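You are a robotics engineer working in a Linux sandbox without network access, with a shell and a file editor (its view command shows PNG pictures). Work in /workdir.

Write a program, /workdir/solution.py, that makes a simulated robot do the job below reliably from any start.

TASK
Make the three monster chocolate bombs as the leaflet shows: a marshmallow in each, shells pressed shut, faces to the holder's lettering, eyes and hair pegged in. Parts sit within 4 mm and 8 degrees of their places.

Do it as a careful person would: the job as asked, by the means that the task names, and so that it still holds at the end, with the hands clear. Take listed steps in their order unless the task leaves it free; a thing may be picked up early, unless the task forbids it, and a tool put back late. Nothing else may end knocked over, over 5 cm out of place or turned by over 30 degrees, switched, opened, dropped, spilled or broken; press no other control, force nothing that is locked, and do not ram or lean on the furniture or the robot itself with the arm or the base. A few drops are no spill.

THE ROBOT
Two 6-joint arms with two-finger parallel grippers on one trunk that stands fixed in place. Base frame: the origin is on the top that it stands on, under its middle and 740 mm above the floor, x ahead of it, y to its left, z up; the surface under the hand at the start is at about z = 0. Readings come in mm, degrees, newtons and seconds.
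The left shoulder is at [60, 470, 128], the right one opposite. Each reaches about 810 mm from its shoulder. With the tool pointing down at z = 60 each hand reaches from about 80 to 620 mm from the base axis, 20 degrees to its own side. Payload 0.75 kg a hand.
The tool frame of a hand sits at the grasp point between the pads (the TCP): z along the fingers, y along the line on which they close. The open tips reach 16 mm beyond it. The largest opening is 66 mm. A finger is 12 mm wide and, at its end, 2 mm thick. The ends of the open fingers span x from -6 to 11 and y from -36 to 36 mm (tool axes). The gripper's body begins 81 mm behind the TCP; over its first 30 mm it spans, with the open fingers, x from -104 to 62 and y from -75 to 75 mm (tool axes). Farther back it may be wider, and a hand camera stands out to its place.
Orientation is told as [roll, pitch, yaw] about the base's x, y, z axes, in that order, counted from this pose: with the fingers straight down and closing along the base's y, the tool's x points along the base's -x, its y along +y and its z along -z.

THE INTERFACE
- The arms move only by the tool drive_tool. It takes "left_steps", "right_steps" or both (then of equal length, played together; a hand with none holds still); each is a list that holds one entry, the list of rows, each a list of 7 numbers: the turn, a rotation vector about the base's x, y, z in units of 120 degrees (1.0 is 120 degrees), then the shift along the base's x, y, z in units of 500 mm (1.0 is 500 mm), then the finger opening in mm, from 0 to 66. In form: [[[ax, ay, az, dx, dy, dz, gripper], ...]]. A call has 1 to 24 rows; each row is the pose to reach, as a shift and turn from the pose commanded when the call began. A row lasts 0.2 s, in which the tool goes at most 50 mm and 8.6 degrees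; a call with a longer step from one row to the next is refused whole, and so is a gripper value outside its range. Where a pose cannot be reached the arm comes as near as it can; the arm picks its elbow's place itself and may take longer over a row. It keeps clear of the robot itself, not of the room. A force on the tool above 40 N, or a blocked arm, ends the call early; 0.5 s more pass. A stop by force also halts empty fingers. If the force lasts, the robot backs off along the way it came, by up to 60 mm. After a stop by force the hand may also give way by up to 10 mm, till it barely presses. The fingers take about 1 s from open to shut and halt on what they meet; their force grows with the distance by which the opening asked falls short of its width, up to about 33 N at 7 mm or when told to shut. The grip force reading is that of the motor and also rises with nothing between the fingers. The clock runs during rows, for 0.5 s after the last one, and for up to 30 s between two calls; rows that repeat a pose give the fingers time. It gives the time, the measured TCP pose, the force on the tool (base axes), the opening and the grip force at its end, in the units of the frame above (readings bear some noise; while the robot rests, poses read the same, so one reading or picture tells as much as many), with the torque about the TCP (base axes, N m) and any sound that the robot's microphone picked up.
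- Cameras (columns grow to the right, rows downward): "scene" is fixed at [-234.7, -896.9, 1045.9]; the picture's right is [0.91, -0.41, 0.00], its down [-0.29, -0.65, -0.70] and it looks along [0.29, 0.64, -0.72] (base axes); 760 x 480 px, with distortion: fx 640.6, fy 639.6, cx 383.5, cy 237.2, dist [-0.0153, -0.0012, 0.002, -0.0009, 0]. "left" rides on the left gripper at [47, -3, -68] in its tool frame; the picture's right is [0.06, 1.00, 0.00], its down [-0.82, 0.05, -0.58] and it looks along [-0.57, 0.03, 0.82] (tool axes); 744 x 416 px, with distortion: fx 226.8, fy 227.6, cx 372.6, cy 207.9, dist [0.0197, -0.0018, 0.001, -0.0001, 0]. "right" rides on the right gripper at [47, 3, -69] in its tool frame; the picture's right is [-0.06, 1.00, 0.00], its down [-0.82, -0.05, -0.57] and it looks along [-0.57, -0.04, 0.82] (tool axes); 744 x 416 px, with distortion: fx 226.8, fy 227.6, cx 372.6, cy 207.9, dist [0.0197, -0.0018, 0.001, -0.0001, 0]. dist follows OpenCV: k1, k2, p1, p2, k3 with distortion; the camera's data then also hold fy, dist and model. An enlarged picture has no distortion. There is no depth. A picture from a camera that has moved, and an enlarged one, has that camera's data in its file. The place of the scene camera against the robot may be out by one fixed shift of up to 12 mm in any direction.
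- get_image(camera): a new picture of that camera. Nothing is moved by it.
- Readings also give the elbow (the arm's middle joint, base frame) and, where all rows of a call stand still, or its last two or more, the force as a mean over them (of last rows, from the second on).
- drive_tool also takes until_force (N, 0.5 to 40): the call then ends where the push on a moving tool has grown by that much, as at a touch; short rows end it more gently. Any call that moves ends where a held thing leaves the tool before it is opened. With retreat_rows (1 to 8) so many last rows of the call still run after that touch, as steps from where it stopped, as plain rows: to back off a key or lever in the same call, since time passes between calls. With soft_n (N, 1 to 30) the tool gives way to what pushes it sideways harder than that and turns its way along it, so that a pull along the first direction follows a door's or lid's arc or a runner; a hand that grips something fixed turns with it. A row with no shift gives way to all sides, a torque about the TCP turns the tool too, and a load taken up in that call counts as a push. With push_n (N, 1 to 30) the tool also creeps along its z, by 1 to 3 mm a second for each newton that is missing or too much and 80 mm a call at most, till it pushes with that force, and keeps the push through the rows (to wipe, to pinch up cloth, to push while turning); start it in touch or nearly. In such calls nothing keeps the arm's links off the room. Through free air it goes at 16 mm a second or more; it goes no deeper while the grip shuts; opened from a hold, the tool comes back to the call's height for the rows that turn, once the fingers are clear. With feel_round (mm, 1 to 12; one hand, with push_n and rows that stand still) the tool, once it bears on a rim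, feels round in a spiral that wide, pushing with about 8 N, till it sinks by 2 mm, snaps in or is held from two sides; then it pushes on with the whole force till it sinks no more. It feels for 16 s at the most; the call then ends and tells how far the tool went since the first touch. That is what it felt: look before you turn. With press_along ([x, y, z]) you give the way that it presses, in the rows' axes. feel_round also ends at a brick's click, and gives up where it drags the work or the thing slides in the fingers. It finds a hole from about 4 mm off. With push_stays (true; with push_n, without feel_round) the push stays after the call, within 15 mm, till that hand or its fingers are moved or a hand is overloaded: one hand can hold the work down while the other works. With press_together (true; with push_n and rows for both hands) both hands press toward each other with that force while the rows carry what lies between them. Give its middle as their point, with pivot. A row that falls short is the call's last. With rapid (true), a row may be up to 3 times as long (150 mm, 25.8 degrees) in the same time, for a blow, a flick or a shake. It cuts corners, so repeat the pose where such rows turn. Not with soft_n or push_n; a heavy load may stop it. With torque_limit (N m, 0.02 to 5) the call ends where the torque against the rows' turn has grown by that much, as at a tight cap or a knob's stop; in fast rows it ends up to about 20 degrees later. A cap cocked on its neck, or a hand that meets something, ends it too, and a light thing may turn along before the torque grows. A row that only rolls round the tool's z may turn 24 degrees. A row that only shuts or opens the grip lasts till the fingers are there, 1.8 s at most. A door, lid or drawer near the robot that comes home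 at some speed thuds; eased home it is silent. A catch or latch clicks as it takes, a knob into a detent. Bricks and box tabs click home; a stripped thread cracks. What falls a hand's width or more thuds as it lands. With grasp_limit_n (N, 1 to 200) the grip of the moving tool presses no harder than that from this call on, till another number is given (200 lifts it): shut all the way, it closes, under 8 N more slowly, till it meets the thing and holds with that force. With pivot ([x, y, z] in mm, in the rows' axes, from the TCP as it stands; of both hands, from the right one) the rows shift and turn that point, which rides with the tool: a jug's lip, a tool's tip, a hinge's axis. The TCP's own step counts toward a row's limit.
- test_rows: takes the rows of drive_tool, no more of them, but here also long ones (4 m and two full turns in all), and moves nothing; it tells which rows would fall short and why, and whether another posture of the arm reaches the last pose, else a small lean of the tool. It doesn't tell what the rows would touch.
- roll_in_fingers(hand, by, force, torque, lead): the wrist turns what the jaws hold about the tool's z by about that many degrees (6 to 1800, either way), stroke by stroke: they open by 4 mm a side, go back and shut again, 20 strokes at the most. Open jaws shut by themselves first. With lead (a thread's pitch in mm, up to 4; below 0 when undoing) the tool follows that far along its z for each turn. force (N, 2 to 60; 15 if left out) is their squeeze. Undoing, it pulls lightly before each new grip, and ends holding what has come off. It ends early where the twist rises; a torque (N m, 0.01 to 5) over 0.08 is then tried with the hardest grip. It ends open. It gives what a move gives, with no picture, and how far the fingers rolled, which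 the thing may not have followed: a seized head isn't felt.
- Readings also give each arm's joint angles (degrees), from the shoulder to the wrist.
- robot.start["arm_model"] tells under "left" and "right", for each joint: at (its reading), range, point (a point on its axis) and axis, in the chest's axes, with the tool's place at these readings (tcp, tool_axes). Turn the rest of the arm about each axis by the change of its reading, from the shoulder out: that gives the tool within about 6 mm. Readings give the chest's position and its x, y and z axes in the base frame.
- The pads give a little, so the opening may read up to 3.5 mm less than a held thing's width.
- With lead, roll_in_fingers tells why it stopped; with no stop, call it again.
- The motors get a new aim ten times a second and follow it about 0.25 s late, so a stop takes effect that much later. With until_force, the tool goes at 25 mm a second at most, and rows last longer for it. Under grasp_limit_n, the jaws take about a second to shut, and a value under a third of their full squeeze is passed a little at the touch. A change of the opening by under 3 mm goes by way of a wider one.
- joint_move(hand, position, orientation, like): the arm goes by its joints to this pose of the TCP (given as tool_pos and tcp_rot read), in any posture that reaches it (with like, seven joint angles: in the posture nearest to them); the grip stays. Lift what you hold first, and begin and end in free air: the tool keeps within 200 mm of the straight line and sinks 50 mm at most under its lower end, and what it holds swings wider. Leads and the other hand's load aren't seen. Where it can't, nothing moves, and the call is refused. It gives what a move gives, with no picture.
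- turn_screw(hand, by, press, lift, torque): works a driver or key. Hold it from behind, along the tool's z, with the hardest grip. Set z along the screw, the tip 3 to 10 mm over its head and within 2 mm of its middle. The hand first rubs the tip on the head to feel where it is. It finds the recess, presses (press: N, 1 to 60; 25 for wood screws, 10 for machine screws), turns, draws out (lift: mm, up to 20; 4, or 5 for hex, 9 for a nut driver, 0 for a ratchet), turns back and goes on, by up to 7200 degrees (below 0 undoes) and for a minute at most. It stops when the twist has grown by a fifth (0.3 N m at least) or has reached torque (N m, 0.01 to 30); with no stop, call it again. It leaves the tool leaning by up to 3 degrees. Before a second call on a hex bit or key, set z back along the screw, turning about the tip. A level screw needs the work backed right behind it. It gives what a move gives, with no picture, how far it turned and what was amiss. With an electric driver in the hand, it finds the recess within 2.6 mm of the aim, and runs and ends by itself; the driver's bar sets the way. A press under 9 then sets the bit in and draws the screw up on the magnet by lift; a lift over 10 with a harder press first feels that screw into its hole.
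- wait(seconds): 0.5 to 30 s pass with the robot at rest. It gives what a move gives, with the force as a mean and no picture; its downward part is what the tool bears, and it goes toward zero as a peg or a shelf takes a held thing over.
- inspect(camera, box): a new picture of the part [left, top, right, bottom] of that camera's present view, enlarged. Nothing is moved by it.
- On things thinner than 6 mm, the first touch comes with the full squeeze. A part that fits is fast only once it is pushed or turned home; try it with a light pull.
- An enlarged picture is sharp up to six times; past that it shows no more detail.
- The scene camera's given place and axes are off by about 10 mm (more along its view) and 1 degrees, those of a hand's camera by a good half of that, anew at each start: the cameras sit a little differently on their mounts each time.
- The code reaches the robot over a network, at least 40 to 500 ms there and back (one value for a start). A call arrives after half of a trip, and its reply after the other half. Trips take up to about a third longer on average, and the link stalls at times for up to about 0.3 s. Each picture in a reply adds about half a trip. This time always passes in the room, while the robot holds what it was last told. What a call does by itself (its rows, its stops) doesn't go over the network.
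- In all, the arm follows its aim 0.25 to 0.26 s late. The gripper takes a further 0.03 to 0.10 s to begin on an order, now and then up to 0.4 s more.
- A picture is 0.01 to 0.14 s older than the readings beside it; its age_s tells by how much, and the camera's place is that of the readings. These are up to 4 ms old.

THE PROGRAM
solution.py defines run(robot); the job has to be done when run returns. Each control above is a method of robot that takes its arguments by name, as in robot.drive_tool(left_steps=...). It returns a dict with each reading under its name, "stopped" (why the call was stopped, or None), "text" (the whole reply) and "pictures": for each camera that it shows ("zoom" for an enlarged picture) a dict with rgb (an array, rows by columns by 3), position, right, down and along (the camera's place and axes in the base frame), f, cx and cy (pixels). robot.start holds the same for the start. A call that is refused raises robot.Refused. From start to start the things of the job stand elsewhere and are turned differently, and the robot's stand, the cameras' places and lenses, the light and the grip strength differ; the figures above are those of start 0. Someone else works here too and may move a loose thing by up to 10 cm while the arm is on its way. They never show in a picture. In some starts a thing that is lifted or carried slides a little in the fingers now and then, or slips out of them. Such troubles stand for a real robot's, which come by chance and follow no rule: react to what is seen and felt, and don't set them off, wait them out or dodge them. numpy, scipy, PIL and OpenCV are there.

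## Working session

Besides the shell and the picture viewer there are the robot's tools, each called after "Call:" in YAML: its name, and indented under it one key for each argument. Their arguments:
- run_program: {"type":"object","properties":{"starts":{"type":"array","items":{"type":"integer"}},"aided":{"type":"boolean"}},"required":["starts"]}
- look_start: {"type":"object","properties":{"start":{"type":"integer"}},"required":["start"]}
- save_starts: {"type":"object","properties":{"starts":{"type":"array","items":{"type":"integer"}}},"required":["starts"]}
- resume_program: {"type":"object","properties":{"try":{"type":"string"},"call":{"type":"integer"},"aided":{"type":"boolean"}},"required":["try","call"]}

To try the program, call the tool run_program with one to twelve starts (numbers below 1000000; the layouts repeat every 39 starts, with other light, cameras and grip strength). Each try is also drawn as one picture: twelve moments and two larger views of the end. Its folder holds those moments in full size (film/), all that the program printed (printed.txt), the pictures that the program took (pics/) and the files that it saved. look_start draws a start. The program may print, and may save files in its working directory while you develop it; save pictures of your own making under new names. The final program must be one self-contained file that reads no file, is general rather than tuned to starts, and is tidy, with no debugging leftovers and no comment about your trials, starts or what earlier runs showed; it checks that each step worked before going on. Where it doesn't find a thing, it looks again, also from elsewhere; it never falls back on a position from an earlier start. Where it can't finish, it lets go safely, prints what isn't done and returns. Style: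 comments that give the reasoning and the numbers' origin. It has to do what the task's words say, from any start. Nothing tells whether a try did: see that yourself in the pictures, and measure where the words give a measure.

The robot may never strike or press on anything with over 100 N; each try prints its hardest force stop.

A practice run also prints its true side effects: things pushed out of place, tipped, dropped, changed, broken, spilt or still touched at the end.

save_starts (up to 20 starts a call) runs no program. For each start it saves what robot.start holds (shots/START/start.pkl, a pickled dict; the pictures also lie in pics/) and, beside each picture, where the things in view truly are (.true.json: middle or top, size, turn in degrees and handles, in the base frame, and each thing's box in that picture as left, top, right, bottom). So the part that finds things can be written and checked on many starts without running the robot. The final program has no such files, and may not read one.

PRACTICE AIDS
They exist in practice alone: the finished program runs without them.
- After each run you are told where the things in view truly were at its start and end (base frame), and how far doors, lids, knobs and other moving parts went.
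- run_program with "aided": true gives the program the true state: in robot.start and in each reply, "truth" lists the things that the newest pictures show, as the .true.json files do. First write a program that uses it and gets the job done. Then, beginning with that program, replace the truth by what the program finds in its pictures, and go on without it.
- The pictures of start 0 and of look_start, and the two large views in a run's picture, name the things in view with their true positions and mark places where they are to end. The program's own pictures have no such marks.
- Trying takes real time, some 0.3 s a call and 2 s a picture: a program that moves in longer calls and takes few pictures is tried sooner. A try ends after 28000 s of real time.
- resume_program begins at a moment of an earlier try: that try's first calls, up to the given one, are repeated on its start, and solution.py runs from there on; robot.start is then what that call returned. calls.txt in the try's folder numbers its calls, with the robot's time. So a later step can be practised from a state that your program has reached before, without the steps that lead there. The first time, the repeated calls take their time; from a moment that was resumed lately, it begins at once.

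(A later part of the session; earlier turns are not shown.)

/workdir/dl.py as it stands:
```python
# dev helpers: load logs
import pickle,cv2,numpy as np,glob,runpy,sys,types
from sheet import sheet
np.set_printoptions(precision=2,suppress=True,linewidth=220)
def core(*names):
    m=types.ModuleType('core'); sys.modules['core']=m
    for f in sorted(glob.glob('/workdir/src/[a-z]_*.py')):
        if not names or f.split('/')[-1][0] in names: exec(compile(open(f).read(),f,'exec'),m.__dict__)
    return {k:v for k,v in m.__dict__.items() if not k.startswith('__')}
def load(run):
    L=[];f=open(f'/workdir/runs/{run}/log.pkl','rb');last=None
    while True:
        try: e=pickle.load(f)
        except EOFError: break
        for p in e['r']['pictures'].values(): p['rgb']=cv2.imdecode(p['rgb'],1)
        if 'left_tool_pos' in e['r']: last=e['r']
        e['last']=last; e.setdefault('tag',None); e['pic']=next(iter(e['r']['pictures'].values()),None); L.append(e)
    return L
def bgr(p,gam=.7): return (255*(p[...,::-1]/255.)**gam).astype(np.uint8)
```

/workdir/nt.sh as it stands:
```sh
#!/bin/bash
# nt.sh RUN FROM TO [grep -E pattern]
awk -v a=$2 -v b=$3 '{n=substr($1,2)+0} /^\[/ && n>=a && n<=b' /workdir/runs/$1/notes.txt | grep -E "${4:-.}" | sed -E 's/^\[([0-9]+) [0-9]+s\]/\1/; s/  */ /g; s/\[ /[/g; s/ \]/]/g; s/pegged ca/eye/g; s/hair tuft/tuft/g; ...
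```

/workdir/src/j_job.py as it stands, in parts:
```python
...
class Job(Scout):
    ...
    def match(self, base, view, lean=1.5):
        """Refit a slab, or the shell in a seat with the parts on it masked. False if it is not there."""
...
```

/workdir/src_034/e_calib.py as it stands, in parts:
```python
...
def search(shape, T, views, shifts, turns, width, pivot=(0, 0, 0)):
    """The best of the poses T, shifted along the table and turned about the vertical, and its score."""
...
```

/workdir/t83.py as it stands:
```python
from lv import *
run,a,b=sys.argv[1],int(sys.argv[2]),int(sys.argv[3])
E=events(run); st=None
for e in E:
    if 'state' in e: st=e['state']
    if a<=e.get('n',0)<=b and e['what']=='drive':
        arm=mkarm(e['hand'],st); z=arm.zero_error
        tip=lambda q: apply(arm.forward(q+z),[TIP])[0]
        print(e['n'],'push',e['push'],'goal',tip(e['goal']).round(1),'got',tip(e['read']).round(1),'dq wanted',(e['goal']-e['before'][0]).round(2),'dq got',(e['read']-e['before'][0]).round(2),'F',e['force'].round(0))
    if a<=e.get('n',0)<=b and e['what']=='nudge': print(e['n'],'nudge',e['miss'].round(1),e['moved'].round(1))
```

```bash
cd /workdir && W=200 ./nt.sh 034_start84 484 505; W=200 ./nt.sh 034_start78 490 720 | grep -v -E "truth| id |spots" | cut -c1-180
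```

```text
491 bear 6 miss [0.5 2 -0.1] gap 13.6 0>3.7/1 3>1.6/1 3>2.0/2 3>1.6/2 3>1.8/2 3>1.4/2 6>-0.0/5 9>-0.1/6 0>0.2/0 
495 truth eye[287 -87 78] t0 y-84; pB[290 -78 38] t0 y57; mm[289 -77 45] t0 y-118;
495 covered eye True
495 TROUBLE the eye cannot be taken as it seems to lie
498 truth eye[321 -238 26] t0 y0;
498 id white [325 -237 34] 1 eye/0:0.66 eye/119:0.65 eye/180:0.64
500 truth eye[321 -238 26] t0 y0;
500 id white [325 -237 34] 2 eye/0:0.70 eye/180:0.64 eye/118:0.44
502 truth eye[321 -238 26] t0 y0;
502 id white [325 -237 34] 3 eye/0:0.66 eye/180:0.62 eye/117:0.52
502 -> eye [321.6 -238.5 26.2] tilt 0.2@53 yaw -29
502 PLAN eye [322 -239 26] tilt 0 cost 1.8 right lean 0 to goal [286.7 -69.5 68.9] tilt 0.7@-38 yaw -175 0.4s
504 truth eye[321 -238 26] t0 y0;
504 follow eye 0.95 ok moved [0.4 0.2 -1.2 -0.3 -0 0] [322 -238.3 16.5] tilt 0.3@92 yaw -29
491 covered eye True
491 PLAN eye [442 -48 21] tilt 0 cost 0.8 right lean 22 to goal [274.4 88.2 69.3] tilt 0.9@121 yaw -32 0.4s
493 follow eye 0.99 ok moved [-1.4 0.6 0.3 -0.2 -0.2 0] [440.5 -47.5 12.7] tilt 0.3@132 yaw 6
496 descend 3 miss [0.2 -0.2 0.7] rot 0.4 F [0 0 2]
497 grip 14.5
502 hold eye 0.49 BAD gap 14.5 moved [0 0 0 0 0 0] [275.7 60.8 103.7] tilt 0.8@102 yaw 117
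502 TROUBLE the eye is not in the fingers as it was
502 DO put_back
503 grip 14.5
510 descend 3 miss [-0.8 -0.1 -0.2] rot 0.9 F [2 3 3]
514 -> eye [439.6 -52.3 19.4] tilt 91.4@-108 yaw 130
514 PLAN eye [440 -52 19] tilt 91 cost 4.4 right lean 39 to goal [274.4 88.2 69.3] tilt 0.9@121 yaw -32 0.3s
516 follow eye 0.92 ok moved [0.3 -0 -0 0.5 -0.2 0.4] [442.6 -44.2 19.4] tilt 90.5@-108 yaw 149
519 descend 3 miss [-0.1 -0.1 0] rot 0.2 F [0 -1 2]
520 grip 13.4
524 hold eye 0.92 ok gap 13.4 moved [0.3 -1 -0.3 -0.2 0.1 -0.2] [281.7 37.3 104.6] tilt 0.7@98 yaw 97
524 base pF 0.82 ok moved [-1.2 -0 -0.8 -0.2 -0.5 2.2] [274.8 98.2 48.7] tilt 0.6@159 yaw -30
530 descend 6 miss [0.4 0.2 1.8] rot 0.9 F [-2 -4 0]
534 bear 6 miss [0.5 -2.1 -8.4] gap 13.4 0>4.0/3 3>4.1/5 6>3.9/9 0>0.2/2 
534 DO lifts_bomb
536 hang pF 0.82 ok moved [-0.8 0.3 0.6 0 0.4 -0] [274 98.5 49.3] tilt 0.3@126 yaw -30
536 hang pF 0.28 BAD moved [2.4 -1.8 0.9 -3.1 0.5 -2.1] [275.8 97.8 57.5] tilt 3.4@90 yaw -32
539 hold eye 0.91 ok gap 13.4 moved [0.1 -0.1 -0 -0.2 -0.2 -0.1] [280.1 38.1 104.4] tilt 0.8@128 yaw 96
539 base pF 0.83 ok moved [-0.6 -0 -0.8 -0.3 -0.6 -0.2] [274.2 98.2 48.7] tilt 0.6@152 yaw -30
542 descend 3 miss [0 -0.5 -0.5] rot 0.5 F [-3 -5 0]
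546 bear 6 miss [-0.8 -2.6 -7.8] gap 13.4 0>0.7/0 0>4.4/4 3>4.2/7 0>0.1/2 
546 DO lifts_bomb
548 hang pF 0.85 ok moved [0 -0.2 0.5 0.3 0.4 0.7] [274.2 97.9 49.2] tilt 0.1@162 yaw -29
548 hang pF 0.3 BAD moved [1.2 -2.1 0.7 -0.1 -0.2 0.5] [275.7 97.4 59.3] tilt 0.9@151 yaw -29
551 hold eye 0.91 ok gap 13.4 moved [0.1 -0.1 -0 -0.2 -0.2 -0.1] [281.3 39.3 104.7] tilt 0.7@123 yaw 97
551 base pF 0.84 ok moved [0 0.2 -1.1 -0.1 -0.6 -0] [274.2 98.3 48.4] tilt 0.6@171 yaw -30
555 descend 4 miss [0.6 -0.1 1.4] rot 1.1 F [0 1 1]
558 bear 6 miss [-0.7 -2.3 -8.2] gap 13.4 0>3.7/4 3>3.9/8 0>0.0/4 
558 DO lifts_bomb
560 hang pF 0.79 ok moved [0.5 0.1 0.9 -0 0.5 0.9] [274.7 98.5 49.3] tilt 0.2@127 yaw -29
560 hang pF 0.76 ok moved [0 0.5 -4.1 0.1 1 -1.5] [274.7 98.3 49.9] tilt 0.4@-1 yaw -31
563 hold eye 0.91 ok gap 13.4 moved [0.1 -0.1 -0 -0.2 -0.2 -0] [277.1 37.4 103.7] tilt 0.8@144 yaw 93
563 base pF 0.83 ok moved [0.3 0.2 -0.9 -0.2 -0.6 0.2] [274.5 98.5 48.6] tilt 0.6@162 yaw -30
571 descend 8 miss [1 0.5 1.6] rot 0.3 F [-1 -2 1]
578 bear 6 miss [0.2 -0.7 0.2] gap 13.4 0>1.7/3 0>1.0/1 0>0.3/2 0>-0.0/3 3>0.1/5 6>0.4/8 0>0.0/3 
582 covered eye True
582 PLAN tuft [357 -364 24] tilt 0 cost 0.4 right lean 7 to goal [174.2 -39.1 69.1] tilt 1.0@-176 yaw -34 2.0s
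584 follow tuft 0.7 ok moved [0.6 -0.4 -1.4 -0 -0 0] [357.9 -364.2 11.7] tilt 0.0@144 yaw 26
587 descend 3 miss [-0.4 -0.1 -0.7] rot 0.4 F [1 0 2]
588 grip 13.6
592 hold tuft 0.74 ok gap 13.6 moved [0.2 -0.2 -0.1 0.2 0.4 0] [160.3 -28.7 104.8] tilt 1.0@-164 yaw -107
592 base gF 0.84 ok moved [0.2 -0.1 -1.7 -0.4 -0.3 -0.1] [185.7 -46.5 48.4] tilt 0.5@129 yaw -34
595 descend 3 miss [-0.5 -0.5 -0.6] rot 0.6 F [0 1 2]
601 bear 6 miss [0.2 0.4 0.2] gap 13.6 0>1.0/2 0>-1.2/1 0>-0.1/2 0>-0.1/3 3>-0.2/7 0>0.2/3 
605 covered tuft True
605 PLAN tuft [442 -185 23] tilt 0 cost 0.3 right lean 7 to goal [220 31.7 69.8] tilt 1.3@-178 yaw -35 0.5s
608 follow tuft 0.69 ok moved [-1.3 -1.5 0.3 -0 -0.1 0] [440.8 -186.6 12.3] tilt 0.1@171 yaw -4
611 descend 3 miss [0.1 -0.4 -1.1] rot 0.8 F [-0 1 2]
612 grip 13.3
617 hold tuft 0.76 ok gap 13.3 moved [-0.3 0 0.1 0.4 -0.1 -0] [207.2 43.6 107.5] tilt 2.0@-159 yaw -114
617 base oF 0.79 ok moved [-0.9 0.3 -2 -0 -0.1 2.2] [230.4 24.3 48.8] tilt 0.1@157 yaw -33
623 descend 6 miss [-0.7 0 0.1] rot 0.8 F [2 6 1]
629 bear 6 miss [0.5 1.4 -0.3] gap 13.3 0>0.1/1 0>0.2/-0 3>-1.5/0 6>-0.9/-1 9>0.2/6 0>0.1/1 
633 covered tuft True
633 DO search_all
678 DO search_all
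716 -> tuft [284.3 -306.4 23.8] tilt 0.3@5 yaw 9
716 PLAN tuft [284 -306 24] tilt 0 cost 11.9 right lean 53 via [388.1 -13.4 19.3] tilt 90.0@180 yaw 180 1.9s
719 follow tuft 0.48 ok moved [0.6 -3.1 -1.5 0.1 0 -0] [284.9 -309.5 11] tilt 0.1@-70 yaw 9
```

```bash
cd /workdir && python3 t83.py 034_start78 525 534; python3 t83.py 034_start78 540 546;  python3 t83.py 034_start78 552 558; python3 t83.py 034_start78 564 578; W=250 ./nt.sh 034_start78 79 140 "spots|id dark|\-> tuft" | cut -c1-200 | tail -32;  W=250 ./nt.sh 034_start78 633 720 "spots|id dark|\-> tuft" | cut -c1-200
```

```text
525 push None goal [273.   90.  101.3] got [273.3  89.6 104.5] dq wanted [ 4.82  7.04 -8.83 -2.28 -3.76  5.94] dq got [ 4.72  6.64 -8.45 -1.29 -3.9   5.4 ] F [ 0. -0.  2.]
526 push None goal [273.   90.   93.3] got [273.3  90.3  94.8] dq wanted [ 0.    1.18  0.06  0.81 -0.15 -1.62] dq got [ 0.02  1.04  0.13  1.08 -0.32 -1.7 ] F [1. 1. 2.]
527 push None goal [273.1  90.   88.8] got [272.   88.8  86.3] dq wanted [ 0.    0.6  -0.1  -0.27  0.1   0.  ] dq got [-0.    0.76 -0.19 -1.1   0.52  0.2 ] F [-3. -6.  1.]
528 nudge [1.  1.2 2.5] [1.8 2.4 2.4]
529 nudge [-0.7 -1.3  0.1] [-1.4 -1.5 -1.5]
530 nudge [0.7 0.2 1.6] [ 0.3  0.1 -0.2]
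531 push 0 goal [273.  90.  83.] got [274.6  92.   87. ] dq wanted [ 0.    0.25  0.85  2.51 -0.94 -2.11] dq got [-0.01  0.15  0.48  2.8  -1.1  -1.8 ] F [1. 1. 3.]
532 push 3 goal [273.  90.  83.] got [273.7  91.7  87.1] dq wanted [ 0.    0.12  0.25 -0.57  0.28  0.  ] dq got [-0.08  0.01  0.07  0.4   0.37 -0.5 ] F [1. 0. 5.]
533 push 6 goal [273.1  90.   83.1] got [273.6  91.4  87. ] dq wanted [ 0.    0.15  0.22 -0.53  0.04  0.  ] dq got [-0.01 -0.   -0.08 -0.4   0.13  0.3 ] F [2. 1. 9.]
534 push 0 goal [273.6  91.4  87. ] got [272.5  92.1  87.2] dq wanted [0. 0. 0. 0. 0. 0.] dq got [ 0.09  0.04 -0.04  0.21  0.07  0.1 ] F [1. 0. 2.]
540 push None goal [272.4  90.  101.7] got [273.6  88.1 104.6] dq wanted [ 4.04  7.7  -9.95 -2.6  -1.36  5.2 ] dq got [ 3.9   7.09 -9.39 -2.3  -1.69  4.9 ] F [-0. -1.  1.]
541 push None goal [272.4  89.9  93.7] got [271.4  89.4  93.5] dq wanted [ 0.    1.4   0.    1.97  0.03 -2.33] dq got [ 0.03  1.34  0.01  1.6   0.23 -2.2 ] F [-3. -4. -0.]
542 push None goal [272.4  89.9  89.2] got [272.3  90.5  89.7] dq wanted [ 0.    0.52 -0.11  0.12 -0.23  0.  ] dq got [ 0.02  0.58 -0.35 -0.11 -0.09  0.1 ] F [-3. -5.  0.]
543 push 0 goal [272.4  89.9  85.7] got [273.   90.4  86.4] dq wanted [ 0.    0.34  0.   -0.32 -0.02  0.17] dq got [-0.    0.35 -0.17 -0.48 -0.02  0.4 ] F [-3. -4.  0.]
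544 push 0 goal [272.4  89.9  82.4] got [273.9  92.9  86.8] dq wanted [ 0.    0.15  1.03  2.54 -0.8  -2.7 ] dq got [ 0.01  0.2   0.34  2.69 -0.78 -2.5 ] F [1. 1. 4.]
545 push 3 goal [272.3  90.1  82.7] got [273.3  92.1  86.9] dq wanted [ 0.    0.    0.34 -0.98  0.25  0.  ] dq got [-0.08 -0.05  0.04 -0.09  0.36 -0.3 ] F [ 0. -0.  7.]
546 push 0 goal [273.3  92.1  86.9] got [273.1  92.5  87. ] dq wanted [0. 0. 0. 0. 0. 0.] dq got [-0.01  0.08 -0.08  0.2   0.11  0.1 ] F [-1. -2.  2.]
552 push None goal [272.3  91.8 101.2] got [273.4  89.6 102.4] dq wanted [ 5.78  6.03 -6.94 -1.49 -7.57  7.58] dq got [ 5.66  5.58 -6.53 -1.9  -7.75  8.  ] F [-0. -1.  1.]
553 push None goal [272.3  91.8  93.2] got [272.8  92.1  95.7] dq wanted [ 0.    1.26  0.01  2.48 -0.03 -2.84] dq got [ 0.02  1.04 -0.02  2.41 -0.19 -2.8 ] F [-1. -0.  2.]
554 push None goal [272.3  91.8  88.7] got [273.2  93.4  90.6] dq wanted [ 0.    0.62  0.31  1.02 -0.19 -1.15] dq got [ 0.04  0.66  0.06  1.31 -0.42 -1.5 ] F [1. 0. 3.]
555 push None goal [272.3  92.   88.6] got [271.7  91.9  87.3] dq wanted [ 0.    0.    0.12 -0.68  0.22  0.  ] dq got [-0.02  0.16  0.01 -0.9   0.51 -0.1 ] F [0. 1. 1.]
556 push 0 goal [272.3  91.8  83.3] got [272.9  93.3  86.9] dq wanted [ 0.    0.34  0.3   0.94 -0.45  0.  ] dq got [ 0.04  0.16  0.12  1.29 -0.6   0.1 ] F [ 0. -0.  4.]
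557 push 3 goal [272.3  91.8  83. ] got [273.   93.6  86.9] dq wanted [ 0.    0.13  0.49  0.49 -0.22 -1.02] dq got [ 0.    0.    0.26  1.09 -0.28 -1.2 ] F [1. 0. 8.]
558 push 0 goal [273.   93.6  86.9] got [272.9  94.2  86.9] dq wanted [0. 0. 0. 0. 0. 0.] dq got [ 0.1   0.02 -0.05 -0.08 -0.2   0.3 ] F [-1. -2.  4.]
564 push None goal [273.   88.7 101.6] got [274.6  86.9 102.5] dq wanted [ 4.39  7.15 -9.05 -3.06 -3.84  7.29] dq got [ 4.29  6.8  -8.79 -3.7  -4.13  8.  ] F [-1. -2.  1.]
565 push None goal [273.   88.7  93.6] got [271.9  89.2  94.9] dq wanted [ 0.    1.14  0.18  2.76  0.01 -3.16] dq got [ 0.07  1.07  0.04  2.5   0.24 -3.  ] F [-1. -1.  2.]
566 push None goal [273.   88.7  89.1] got [273.6  89.6  91.5] dq wanted [ 0.    0.45  0.45  1.18 -0.7  -1.22] dq got [-0.03  0.35  0.34  1.6  -0.75 -1.6 ] F [1. 1. 1.]
567 push None goal [273.   88.7  89.1] got [272.   88.6  89.2] dq wanted [ 0.    0.1   0.17 -0.08  0.06  0.  ] dq got [ 0.03  0.07  0.21 -0.    0.22 -0.2 ] F [-1. -0.  1.]
568 nudge [ 1.   0.  -0.1] [-0.1  0.2  0.1]
569 nudge [ 1.1 -0.1 -0.2] [ 2.6 -0.1 -0.9]
570 nudge [-1.5 -0.   0.7] [-2.7 -0.9 -1.1]
571 nudge [1.2 0.9 1.8] [0.2 0.4 0.2]
572 push 0 goal [273.   88.7  83.5] got [272.9  89.5  85.2] dq wanted [ 0.    0.46  0.13  1.04 -0.44 -0.97] dq got [-0.    0.42  0.02  1.42 -0.34 -1.1 ] F [1. 1. 3.]
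573 push 0 goal [273.   88.7  81.2] got [273.6  88.5  82.2] dq wanted [ 0.    0.29  0.09 -0.29 -0.11  0.  ] dq got [-0.01  0.15  0.11 -0.42 -0.25 -0.1 ] F [0. 0. 1.]
574 push 0 goal [273.   88.7  79.1] got [273.1  89.4  79.4] dq wanted [ 0.    0.33  0.21  1.18 -0.05 -1.07] dq got [ 0.02  0.39  0.19  1.72 -0.13 -1.5 ] F [1. 1. 2.]
575 push 0 goal [273.  89.  79.] got [272.9  89.   78.9] dq wanted [ 0.    0.   -0.09 -0.77  0.12  0.  ] dq got [-0.01  0.02 -0.15 -0.91  0.21  0.3 ] F [-2. -2.  3.]
576 push 3 goal [273.   88.9  78.8] got [273.   89.6  78.9] dq wanted [ 0.    0.    0.   -0.08 -0.03  0.  ] dq got [ 0.06  0.06 -0.    0.4  -0.2  -0.8 ] F [-0. -2.  5.]
577 push 6 goal [272.9  89.3  78.5] got [272.6  89.3  78.9] dq wanted [ 0.    0.    0.   -0.3   0.03  1.22] dq got [-0.02 -0.03 -0.01 -0.3   0.2   1.2 ] F [ 0. -1.  8.]
578 push 0 goal [272.6  89.3  78.9] got [272.8  89.4  78.9] dq wanted [0. 0. 0. 0. 0. 0.] dq got [ 0.    0.02 -0.08 -0.2   0.    0.5 ] F [0. 0. 3.]
79 spots g[417 268]0.96 g[98 273]0.45 p[294 366]0.96 p[402 396]0.46 p[435 431]0.23 o[201 354]0.96 o[205 241]0.76 dark[442 -186]0.98 dark[359 -365]0.97 dark[284 -307]0.88 dark[129 248]0.60 white[171 -2
100 id dark [442 -187 21] 1 tuft/0:0.73 tuft/88:0.53 tuft/180:0.42
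116 id dark [359 -365 21] 1 tuft/0:0.72 tuft/83:0.63 tuft/70:0.57
118 id dark [359 -365 21] 2 tuft/0:0.73 tuft/180:0.56
120 id dark [284 -308 21] 1 tuft/180:0.56 tuft/0:0.53 tuft/90:0.47
122 id dark [284 -308 21] 2 tuft/0:0.48 tuft/89:0.43 tuft/51:0.36
124 id dark [284 -308 21] 3 tuft/0:0.49 tuft/180:0.45 tuft/56:0.37
134 spots dark[284 -307]0.88 dark[306 401]0.60 dark[434 403]0.51 dark[361 -379]0.42 white[244 -25]0.26
137 id dark [307 402 9] 1 tuft/80:0.21 tuft/0:0.19 tuft/48:0.14
139 id dark [307 402 9] 2 tuft/47:0.22 tuft/89:0.17 tuft/0:0.16
139 spots dark[284 -307]0.88 dark[306 401]0.60 dark[434 403]0.51 dark[361 -379]0.42 white[244 -25]0.26
667 spots dark[284 -308]0.93 dark[581 149]0.80 dark[582 -126]0.76 white[23 185]0.55 white[20 342]0.52 white[152 -71]0.48 white[128 -52]0.41 white[24 -156]0.38 white[145 21]0.31 white[129 -33]0.29 whit
669 id dark [284 -309 21] 1 tuft/0:0.62 tuft/93:0.61 tuft/53:0.48
671 id dark [284 -309 21] 2 tuft/0:0.49 tuft/87:0.42 tuft/56:0.38
673 id dark [284 -309 21] 3 tuft/0:0.48 tuft/180:0.41 tuft/56:0.36
673 spots dark[284 -308]0.93 dark[581 149]0.80 dark[582 -126]0.76 white[23 185]0.55 white[20 342]0.52 white[152 -71]0.48 white[128 -52]0.41 white[24 -156]0.38 white[145 21]0.31 white[129 -33]0.29 whit
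673 spots dark[284 -308]0.93 dark[581 149]0.80 dark[582 -126]0.76 white[23 185]0.55 white[20 342]0.52 white[152 -71]0.48 white[128 -52]0.41 white[24 -156]0.38 white[145 21]0.31 white[129 -33]0.29 whit
676 id dark [583 -126 9] 1 tuft/94:0.22 tuft/0:0.22 tuft/49:0.22
678 id dark [583 -126 9] 2 tuft/94:0.14 tuft/180:0.13 tuft/0:0.10
678 spots dark[284 -308]0.93 dark[581 149]0.80 dark[582 -126]0.76 white[23 185]0.55 white[20 342]0.52 white[152 -71]0.48 white[128 -52]0.41 white[24 -156]0.38 white[145 21]0.31 white[129 -33]0.29 whit
712 spots dark[284 -308]0.96 dark[585 164]0.54 dark[229 -304]0.52 white[21 139]0.62 white[23 -94]0.48 white[545 218]0.46 white[20 322]0.42 white[584 216]0.42 white[21 -338]0.33 white[25 93]0.31 white[
714 id dark [285 -309 21] 1 tuft/0:0.66 tuft/71:0.63 tuft/89:0.46
716 id dark [285 -309 21] 2 tuft/0:0.51 tuft/180:0.41 tuft/87:0.39
716 spots dark[585 164]0.54 dark[229 -304]0.52 dark[309 -303]0.44 white[21 139]0.62 white[23 -94]0.48 white[545 218]0.46 white[20 322]0.42 white[584 216]0.42 white[21 -338]0.33 white[25 93]0.31 white[grep: warning: stray \ before -
grep: warning: stray \ before -
```

```bash
cd /workdir && python3 lv.py 034_start78 120 122 124 669 671 719 502 524 539
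```

```text
(no output)
```

View /workdir/v/s1.png

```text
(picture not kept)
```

```bash
cd /workdir && cat src/c_view.py
```

```text
# ---------------------------------------------------------------- pictures and edges

# Channels are weighted sums of log R, G, B, so brightness and colour cast only add a constant.
LIGHT = (0.33, 0.34, 0.33)
DARK = (-0.33, -0.34, -0.33)
WHITE = (1.4, 0, -0.4)
BLUE = (-1, 0, 1)
WARM = (1, 0, -1)
TINTS = {'green': (-1, 2, -1), 'orange': WARM, 'purple': (1, -2, 1)}
# A white part is lighter than the ground where lit and darker where shaded, so any change counts.
ANY = ((0.58, 0, 0), (0, 0.58, 0), (0, 0, 0.58))
LOG_SCALE = 4096


def step_between(inner, outer, channel):
    return norm(inner - outer) if channel is ANY else inner - outer


def finger_section(back, gap):
    """Corners of the +y finger's cross-section, so far behind its 9.8 x 1.4 end, in the tool frame."""
    return TIP + np.array([[x, gap / 2 + y, -back] for x in (4.9 + 0.204 * back, -4.9 - 0.363 * back)
                           for y in (0.103 * back, 1.43 + 0.444 * back)])


def sample(image, pixels, method=cv2.INTER_LINEAR):
    """Values of an image at an array of pixel positions; 0 outside it."""
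    flat = np.clip(pixels, -9, 9999).astype(np.float32).reshape(-1, 2)
    padded = np.r_[flat, np.zeros((-len(flat) % 256 + 256, 2), np.float32)].reshape(-1, 256, 2)
    values = cv2.remap(image, padded, None, method)
    return values.reshape((-1,) + image.shape[2:])[:len(flat)].reshape(pixels.shape[:-1] + image.shape[2:])


class View:
    """A hand camera's picture, free of distortion, and the place that it was taken from."""

    def __init__(self, picture, arm):
        self.rgb, self.f = picture['rgb'], picture['f']
        self.centre = np.array([picture['cx'], picture['cy']])
        self.filled = np.pad(np.ones(np.subtract(self.rgb.shape[:2], 4), np.uint8), 2)
        if 'dist' in picture:
            lens, ideal = (np.array([[self.f, 0, picture['cx']], [0, fy, picture['cy']], [0, 0, 1]])
                           for fy in (picture['fy'], self.f))
            self.rgb, self.filled = (cv2.undistort(image, lens, np.array(picture['dist']), None, ideal)
                                     for image in (self.rgb, self.filled))
        # Free fingers stand where they were told to, which is surer than their reading.
        self.arm, self.gap = arm, arm.opening if abs(arm.gap - arm.opening) < 1.2 else arm.gap
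        # The camera's place tells how the arm has crept since its joints were read.
        creep = twist_between(arm.told.forward(arm.read), camera_pose(picture) @ inverse(arm.told_mount))
        self.read = arm.read + np.linalg.lstsq(arm.told.jacobian(arm.read), creep, rcond=0.005)[0]
        self.develop()
        self.locate()

    def develop(self):
        """Keep the logarithms of the smoothed colours, as short integers to save memory."""
        smooth = cv2.GaussianBlur(self.rgb.astype(np.float32), (0, 0), 0.6 + self.f / 1500)
        self.logs = np.int16(np.log(smooth + 8) * LOG_SCALE)

    def locate(self):
        """Apply the arm's present calibration, and mask what its fingers hide."""
        self.tool = self.arm.forward(self.read + self.arm.zero_error)
        self.pose = self.tool @ self.arm.mount
        self.clear = self.filled.copy()
        # Behind its taper a finger swells toward the camera.
        root = grid([-30, 21], self.gap / 2 + np.array([3, 24]), [-36])
        knuckle = grid([-30, 31], self.gap / 2 + np.array([3, 60]), [-48, -62])
        for side in (1, -1):
            for piece in (np.r_[finger_section(0, self.gap), finger_section(48, self.gap)],
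                          np.r_[finger_section(40, self.gap), root], np.r_[root, knuckle]):
                self.hide(apply(self.tool, piece * [1, side, 1]), 0.5)

    def hide(self, points, margin):
        """Mask the outline of a convex thing, widened by so many mm."""
        outline = cv2.convexHull(np.clip(self.project(points), -9999, 9999).astype(np.int32))
        cv2.fillConvexPoly(self.clear, outline, 0)
        cv2.polylines(self.clear, [outline], True, 0, int(2 * margin * self.f / 90) + 2)

    def channel(self, weights, pixels=None):
        """A channel of the whole picture, or its values at these pixels."""
        logs = self.logs if pixels is None else sample(self.logs, pixels)
        return np.float32(logs) @ (np.float32(weights) / LOG_SCALE)

    def local(self, points):
        return (points - place(self.pose)) @ self.pose[:3, :3]

    def project(self, points):
        local = self.local(np.asarray(points, float))
        return local[..., :2] / np.maximum(local[..., 2:], 2) * self.f + self.centre

    def sees(self, points):
        return sample(self.clear, self.project(points), cv2.INTER_NEAREST) > 0

    def values(self, weights, points):
        return self.channel(weights, self.project(points))


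class Edges:
    """Model points, each paired with the edge that a picture shows nearest to it.

    An edge and the camera span a plane, on which the model point ought to lie. planes holds
    their normals in the camera's frame, so a misfit comes out in mm at the thing itself.
    """

    def __init__(self, view, T, points, outward, weights, channel, reach, mask=None):
        world = apply(T, points)
        pixels, depth = view.project(world), np.maximum(view.local(world)[:, 2], 2)
        spacing = np.maximum(reach * view.f / depth / 8, 0.5 + view.f / 2000)
        stations = np.arange(-10, 11)
        lines = pixels[:, None] + (spacing[:, None] * stations)[..., None] * outward[:, None]
        beside = (outward[:, ::-1] * [1, -1])[:, None] * (1 + view.f / 1000)
        profile = sum(view.channel(channel, lines + k * beside) for k in (-1, 0, 1)) / 3
        shown = sample(view.clear if mask is None else mask, lines, cv2.INTER_NEAREST) > 0
        drop = step_between(profile[:, :-2], profile[:, 2:], channel) * shown[:, :-2] * shown[:, 2:]
        peak = (drop[:, 1:-1] >= drop[:, :-2]) & (drop[:, 1:-1] >= drop[:, 2:])
        nearness = np.exp(-0.5 * (stations[2:-2] * (spacing * depth / view.f)[:, None] / (0.7 * reach)) ** 2)
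        best = np.argmax(np.sqrt(np.maximum(drop[:, 1:-1], 0)) * peak * nearness, 1)
        before, at, after = (drop[np.arange(len(best)), best + k] for k in range(3))
        offset = best - 8 + np.clip((before - after) / np.minimum(2 * (before - 2 * at + after), -1e-9), -0.5, 0.5)
        found = (pixels + (offset * spacing)[:, None] * outward - view.centre) / view.f
        planes = np.c_[outward, -(outward * found).sum(1)]
        keep = shown[:, 8:13].all(1) & (depth > 15)
        self.view, self.points, self.planes = view, points[keep], unit(planes[keep])
        self.worth = weights[keep]
        # A step of 2 % in the channel is grain; from 8 % on it is a sure edge.
        self.weights = self.worth * np.clip((at[keep] - 0.02) / 0.06, 0, 1)

    def misfit(self, T, camera=None):
        camera = self.view.pose if camera is None else camera
        return (((apply(T, self.points) - place(camera)) @ camera[:3, :3]) * self.planes).sum(1)


def along_line(view, T, line, spacing):
    """Evenly spaced points of a model's polyline, with its left-hand normals in the picture."""
    pixels = view.project(apply(T, line))
    length = np.r_[0, np.cumsum(norm(np.diff(line, axis=0)) + 1e-9)]
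    stations = np.arange(spacing / 2, length[-1], spacing)
    piece = np.searchsorted(length, stations) - 1
    points = np.array([np.interp(stations, length, column) for column in line.T]).T
    return points, unit(np.diff(pixels, axis=0))[piece][:, ::-1] * [1, -1]


class Shape:
    """A thing as convex pieces, which give its outline, and marks drawn on it.

    A mark is (polyline, channel, weight, facing): seen from where facing points, the line runs
    clockwise round the area that is the stronger in that channel. With no facing it lies on a
    ball about the origin. A weight, and the trust in the outline, may be a function of the
    points and the camera's place.
    """

    def __init__(self, pieces, channel, spacing, marks=(), trust=1.0):
        self.pieces, self.channel, self.spacing, self.marks = pieces, channel, spacing, marks
        self.trust = trust
        self.points = np.concatenate(pieces)

    def outline(self, view, T):
        hulls = [piece[cv2.convexHull(np.float32(view.project(apply(T, piece))), returnPoints=False)[:, 0]]
                 for piece in self.pieces]
        corners = [view.project(apply(T, hull)) for hull in hulls]
        found = []
        for i, hull in enumerate(hulls):
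            points, outward = along_line(view, T, np.r_[hull, hull[:1]], self.spacing)
            pixels, free = view.project(apply(T, points)), np.ones(len(points), bool)
            for other in corners[:i] + corners[i + 1:]:
                sides = unit(np.roll(other, -1, 0) - other)[:, ::-1] * [1, -1]
                free &= ((pixels[:, None] - other) * sides).sum(2).max(1) > 2
            found.append((points[free], outward[free]))
        return [np.concatenate(part) for part in zip(*found)]

    def lines(self, view, T):
        """The edges that this view should show: points, outward normals, weights and channel."""
        eye = apply(inverse(T), [place(view.pose)])[0]
        found = [(*self.outline(view, T), self.trust, self.channel)]
        for line, channel, weight, facing in self.marks:
            spacing = min(self.spacing, norm(np.diff(line, axis=0)).sum() / 20)
            points, outward = along_line(view, T, line, spacing)
            seen = angle(points if facing is None else facing, eye - points) < 72
            if seen.any():
                found.append((points[seen], outward[seen], weight, channel))
        return [(points, outward, weight(points, eye) if callable(weight) else np.full(len(points), weight), channel)
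                for points, outward, weight, channel in found]

    def edges(self, view, T, reach):
        return [Edges(view, T, *line, reach) for line in self.lines(view, T)]


def fit(shape, T, views, reaches, spread, prior=None, slack=0.0):
    """Pull pose T onto the edges in the views. Returns the pose and the share of edges that agree.

    spread is how far the pose may plausibly lie from the prior (three shifts and three turns in
    base axes, or a 6 x 6 covariance). Each view before the last may be off by slack mm.
    """
    prior = T if prior is None else prior
    count = 6 + 3 * (len(views) - 1)
    stiffness = np.eye(count) / max(slack, 0.01) ** 2
    stiffness[:6, :6] = np.diag(1 / np.square(spread)) if np.ndim(spread) == 1 else np.linalg.inv(spread)
    offsets, agreement = np.zeros((len(views), 3)), 0.0
    for reach in reaches:
        found = [(i, edges) for i, view in enumerate(views) for edges in shape.edges(view, shift(offsets[i]) @ T, reach)]
        weights, worth = (np.concatenate([getattr(edges, name) for _, edges in found]) for name in ('weights', 'worth'))
        if weights.sum() < 6:
            return T, 0.0
        for _ in range(4):
            misfit = np.concatenate([edges.misfit(shift(offsets[i]) @ T) for i, edges in found])
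            rows = []
            for i, edges in found:
                normals = edges.planes @ edges.view.pose[:3, :3].T
                rows.append(np.c_[leverage(edges.points @ T[:3, :3].T, normals), np.kron(np.eye(len(views))[i, :-1], normals)])
            J = np.concatenate(rows)
            # An edge point is good to about 0.25 mm; those far from the rest count little.
            pull = weights / (1 + (misfit / (0.3 * reach)) ** 2) / (0.25**2 + (0.2 * reach) ** 2)
            state = np.r_[twist_between(prior, T), offsets[:-1].ravel()]
            step = -np.linalg.solve(J.T @ (J * pull[:, None]) + stiffness, J.T @ (pull * misfit) + stiffness @ state)
            T = nudged(T, step[:6])
            offsets[:-1] += step[6:].reshape(-1, 3)
        agreement = (weights / (1 + (misfit / (0.35 * reach)) ** 4)).sum() / worth.sum()
    return T, agreement


def contrast(shape, T, view, shifts, width):
    """For each shift of pose T: how strongly the picture steps across the model's edges.

    Returns the sum over the edge points in view and their count; width is the tolerance in mm.
    """
    total, count = np.zeros((2, len(shifts)))
    for points, outward, weights, channel in shape.lines(view, T):
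        world = apply(T, points)
        across = outward * (width * view.f / np.maximum(view.local(world)[:, 2:], 15))
        pixels = view.project(world + shifts[:, None])
        shown = weights * np.minimum(*(sample(view.clear, pixels + k * across, cv2.INTER_NEAREST) for k in (-1, 1)))
        step = step_between(*(view.channel(channel, pixels + k * across) for k in (-1, 1)), channel)
        total, count = total + (np.tanh(step / 0.25) * shown).sum(1), count + shown.sum(1)
    return np.array([total, count])
```

```bash
cd /workdir && cat > t84.py <<'EOF'
import re,glob,numpy as np
rows=[]
for f in sorted(glob.glob('runs/02[7-9]_*/notes.txt')+glob.glob('runs/03[0-9]_*/notes.txt')):
    L=open(f).read().split('\n'); ex=[]
    for i,l in enumerate(L):
        m=re.match(r'\[(\d+) \d+s\]\s+id (\w+) \[\s*([-\d.]+)\s+([-\d.]+)\s+([-\d.]+)\s*\] (\d) (.*?)/(\d+):([\d.]+)',l)
        if m:
            n,fam,x,y,z,k,name,tilt,s=m.groups()
            e=dict(n=int(n),fam=fam,p=(float(x),float(y)),k=int(k),name=name,s=float(s),acc='->' in L[i+1],run=f.split('/')[1])
            if e['k']>1: ex[-1]=e
            else: ex.append(e)
    rows+=ex
usual=lambda n:0.7 if 'tuft' in n else (0.95 if 'bottom' in n else .85) if 'upside' in n else .78 if 'face' in n else .85
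for fam in ('dark','white','shell'):
    R=[e for e in rows if (e['fam']==fam or fam=='shell' and e['fam'] not in('dark','white'))]
    m=np.array([e['s']-usual(e['name']) for e in R])
    print(fam,len(R),np.histogram(m,[-1,-.5,-.45,-.4,-.35,-.3,-.25,-.2,-.15,-.1,-.05,0,1])[0])
    for e,mm in zip(R,m):
        if -.36<mm<-.15: print('  ',e['run'],e['n'],e['p'],e['k'],e['name'],round(mm,2),e['acc'])
EOF
python3 t84.py
```

```text
dark 231 [ 10  14   4   2   0   4   3   5   8  17  53 111]
   027_start18 114 (398.0, -258.0) 2 hair tuft -0.2 True
   027_start7 515 (303.0, -308.0) 3 hair tuft -0.26 False
   027_start7 575 (301.0, -308.0) 3 hair tuft -0.28 False
   027_start7 619 (300.0, -307.0) 3 hair tuft -0.26 False
   031_start28 114 (178.0, -198.0) 2 hair tuft -0.17 True
   031_start28 973 (418.0, -42.0) 3 hair tuft -0.2 False
   031_start28 987 (418.0, -44.0) 3 hair tuft -0.24 False
   031_start28 1039 (415.0, -45.0) 3 hair tuft -0.28 False
   033_start74 106 (288.0, -313.0) 2 hair tuft -0.18 True
   034_start78 124 (284.0, -308.0) 3 hair tuft -0.21 False
   034_start78 673 (284.0, -309.0) 3 hair tuft -0.22 False
   034_start78 716 (285.0, -309.0) 2 hair tuft -0.19 True
white 665 [131   4   3   1   0   0   0   9  13  35 109 360]
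   027_start18 123 (85.0, -183.0) 3 eye -0.16 True
   028_start6 129 (321.0, -238.0) 3 eye -0.15 True
   029_start19 124 (128.0, -280.0) 2 eye -0.17 True
   029_start20 112 (304.0, -442.0) 2 eye -0.16 True
   031_start20 123 (305.0, -442.0) 3 eye -0.2 True
   031_start29 140 (397.0, -456.0) 2 eye -0.17 True
   033_start63 124 (482.0, -310.0) 2 marshmallow -0.17 True
   034_start84 502 (325.0, -237.0) 3 eye -0.19 True
   034_start92 123 (354.0, -412.0) 2 eye -0.19 True
shell 392 [ 14   3   1   1   0   0   0   0   6  45 131 191]
```

```bash
cd /workdir && cat > t85.py <<'EOF'
import re,glob,numpy as np
T=[];P=[]
for f in sorted(glob.glob('runs/02[7-9]_*/notes.txt')+glob.glob('runs/03[0-9]_*/notes.txt')):
    L=open(f).read().split('\n')
    for i,l in enumerate(L):
        if re.search(r'bear 6.0 .*gap 5',l):
            out=[]
            for m in L[i+1:i+22]:
                if 'PLAN' in m or 'TROUBLE' in m: out.append(m.split('] ')[1][:28]); break
                if 'follow' in m and 'face' in m or re.search(r'follow \w+ fa',m): out.append(float(re.search(r'tilt ([\d.]+)',m).group(1)))
                if 'bear 1' in m or 'bear 2' in m: out.append('P'+('s' if 'SNAP' in m else '-'))
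            t=[x for x in out if isinstance(x,float)]
            if t: T.append(max(t))
            P.append(sum(isinstance(x,str) and x[:1]=='P' and len(x)==2 for x in out))
            if t and max(t)>3.5 or P[-1]>1: print(f.split('/')[1],l[:12],'SNAP' in l,out)
print(np.histogram(T,[0,1,2,3,4,5,6,8,20])[0],np.bincount(P))
EOF
python3 t85.py
```

```text
034_start79 [370 648s]   False [7.2, 'PLAN purple face shell [387.']
[62 82 17  4  0  0  1  0] [ 16 150]
```

```bash
cd /workdir && cat ed.py && grep -n "opening_for\|holding(" src/*.py
```

```text
def full(p): return p if '.' in p else f'/workdir/src/{p}.py'
def sub(path, old, new, count=1):
    path=full(path); s=open(path).read(); assert old in s, (path, old[:60]); open(path,'w').write(s.replace(old,new,count))
def between(path,a,b,new):
    path=full(path); s=open(path).read(); i=s.index(a); j=s.index(b,i) if b else len(s); open(path,'w').write(s[:i]+new+s[j:])
src/h_plan.py:93:def opening_for(kind, letting_go=False):
src/h_plan.py:144:    ends = np.array([shared(table(seat.pose, opening_for(kind, seat is goal), seat is goal)) for seat in seats])
src/h_plan.py:151:    totals = table(part.pose, opening_for(kind), bool(kind.rights_at)) + ends + onward[:, None, None, None]
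src/j_job.py:162:        if self.holding(arm, part):
src/j_job.py:164:        arm.grip(opening_for(part.kind))
src/j_job.py:168:    def holding(arm, part):
src/j_job.py:176:        self.travel(arm, arm.reach(shift(HOVER * Z) @ part.pose @ leg.grasp), opening_for(kind), part)
src/j_job.py:188:        if not self.holding(arm, part):
src/j_job.py:195:        arm.grip(opening_for(part.kind))
src/j_job.py:221:                return self.cheapest(arm, np.concatenate(target @ inverse(holds)[:, None]), opening_for(part.kind, True), part, degrees)
src/j_job.py:247:            if not self.holding(arm, part) or not check_hold(part, view):
src/j_job.py:309:        arm.grip(opening_for(kind, True))
```

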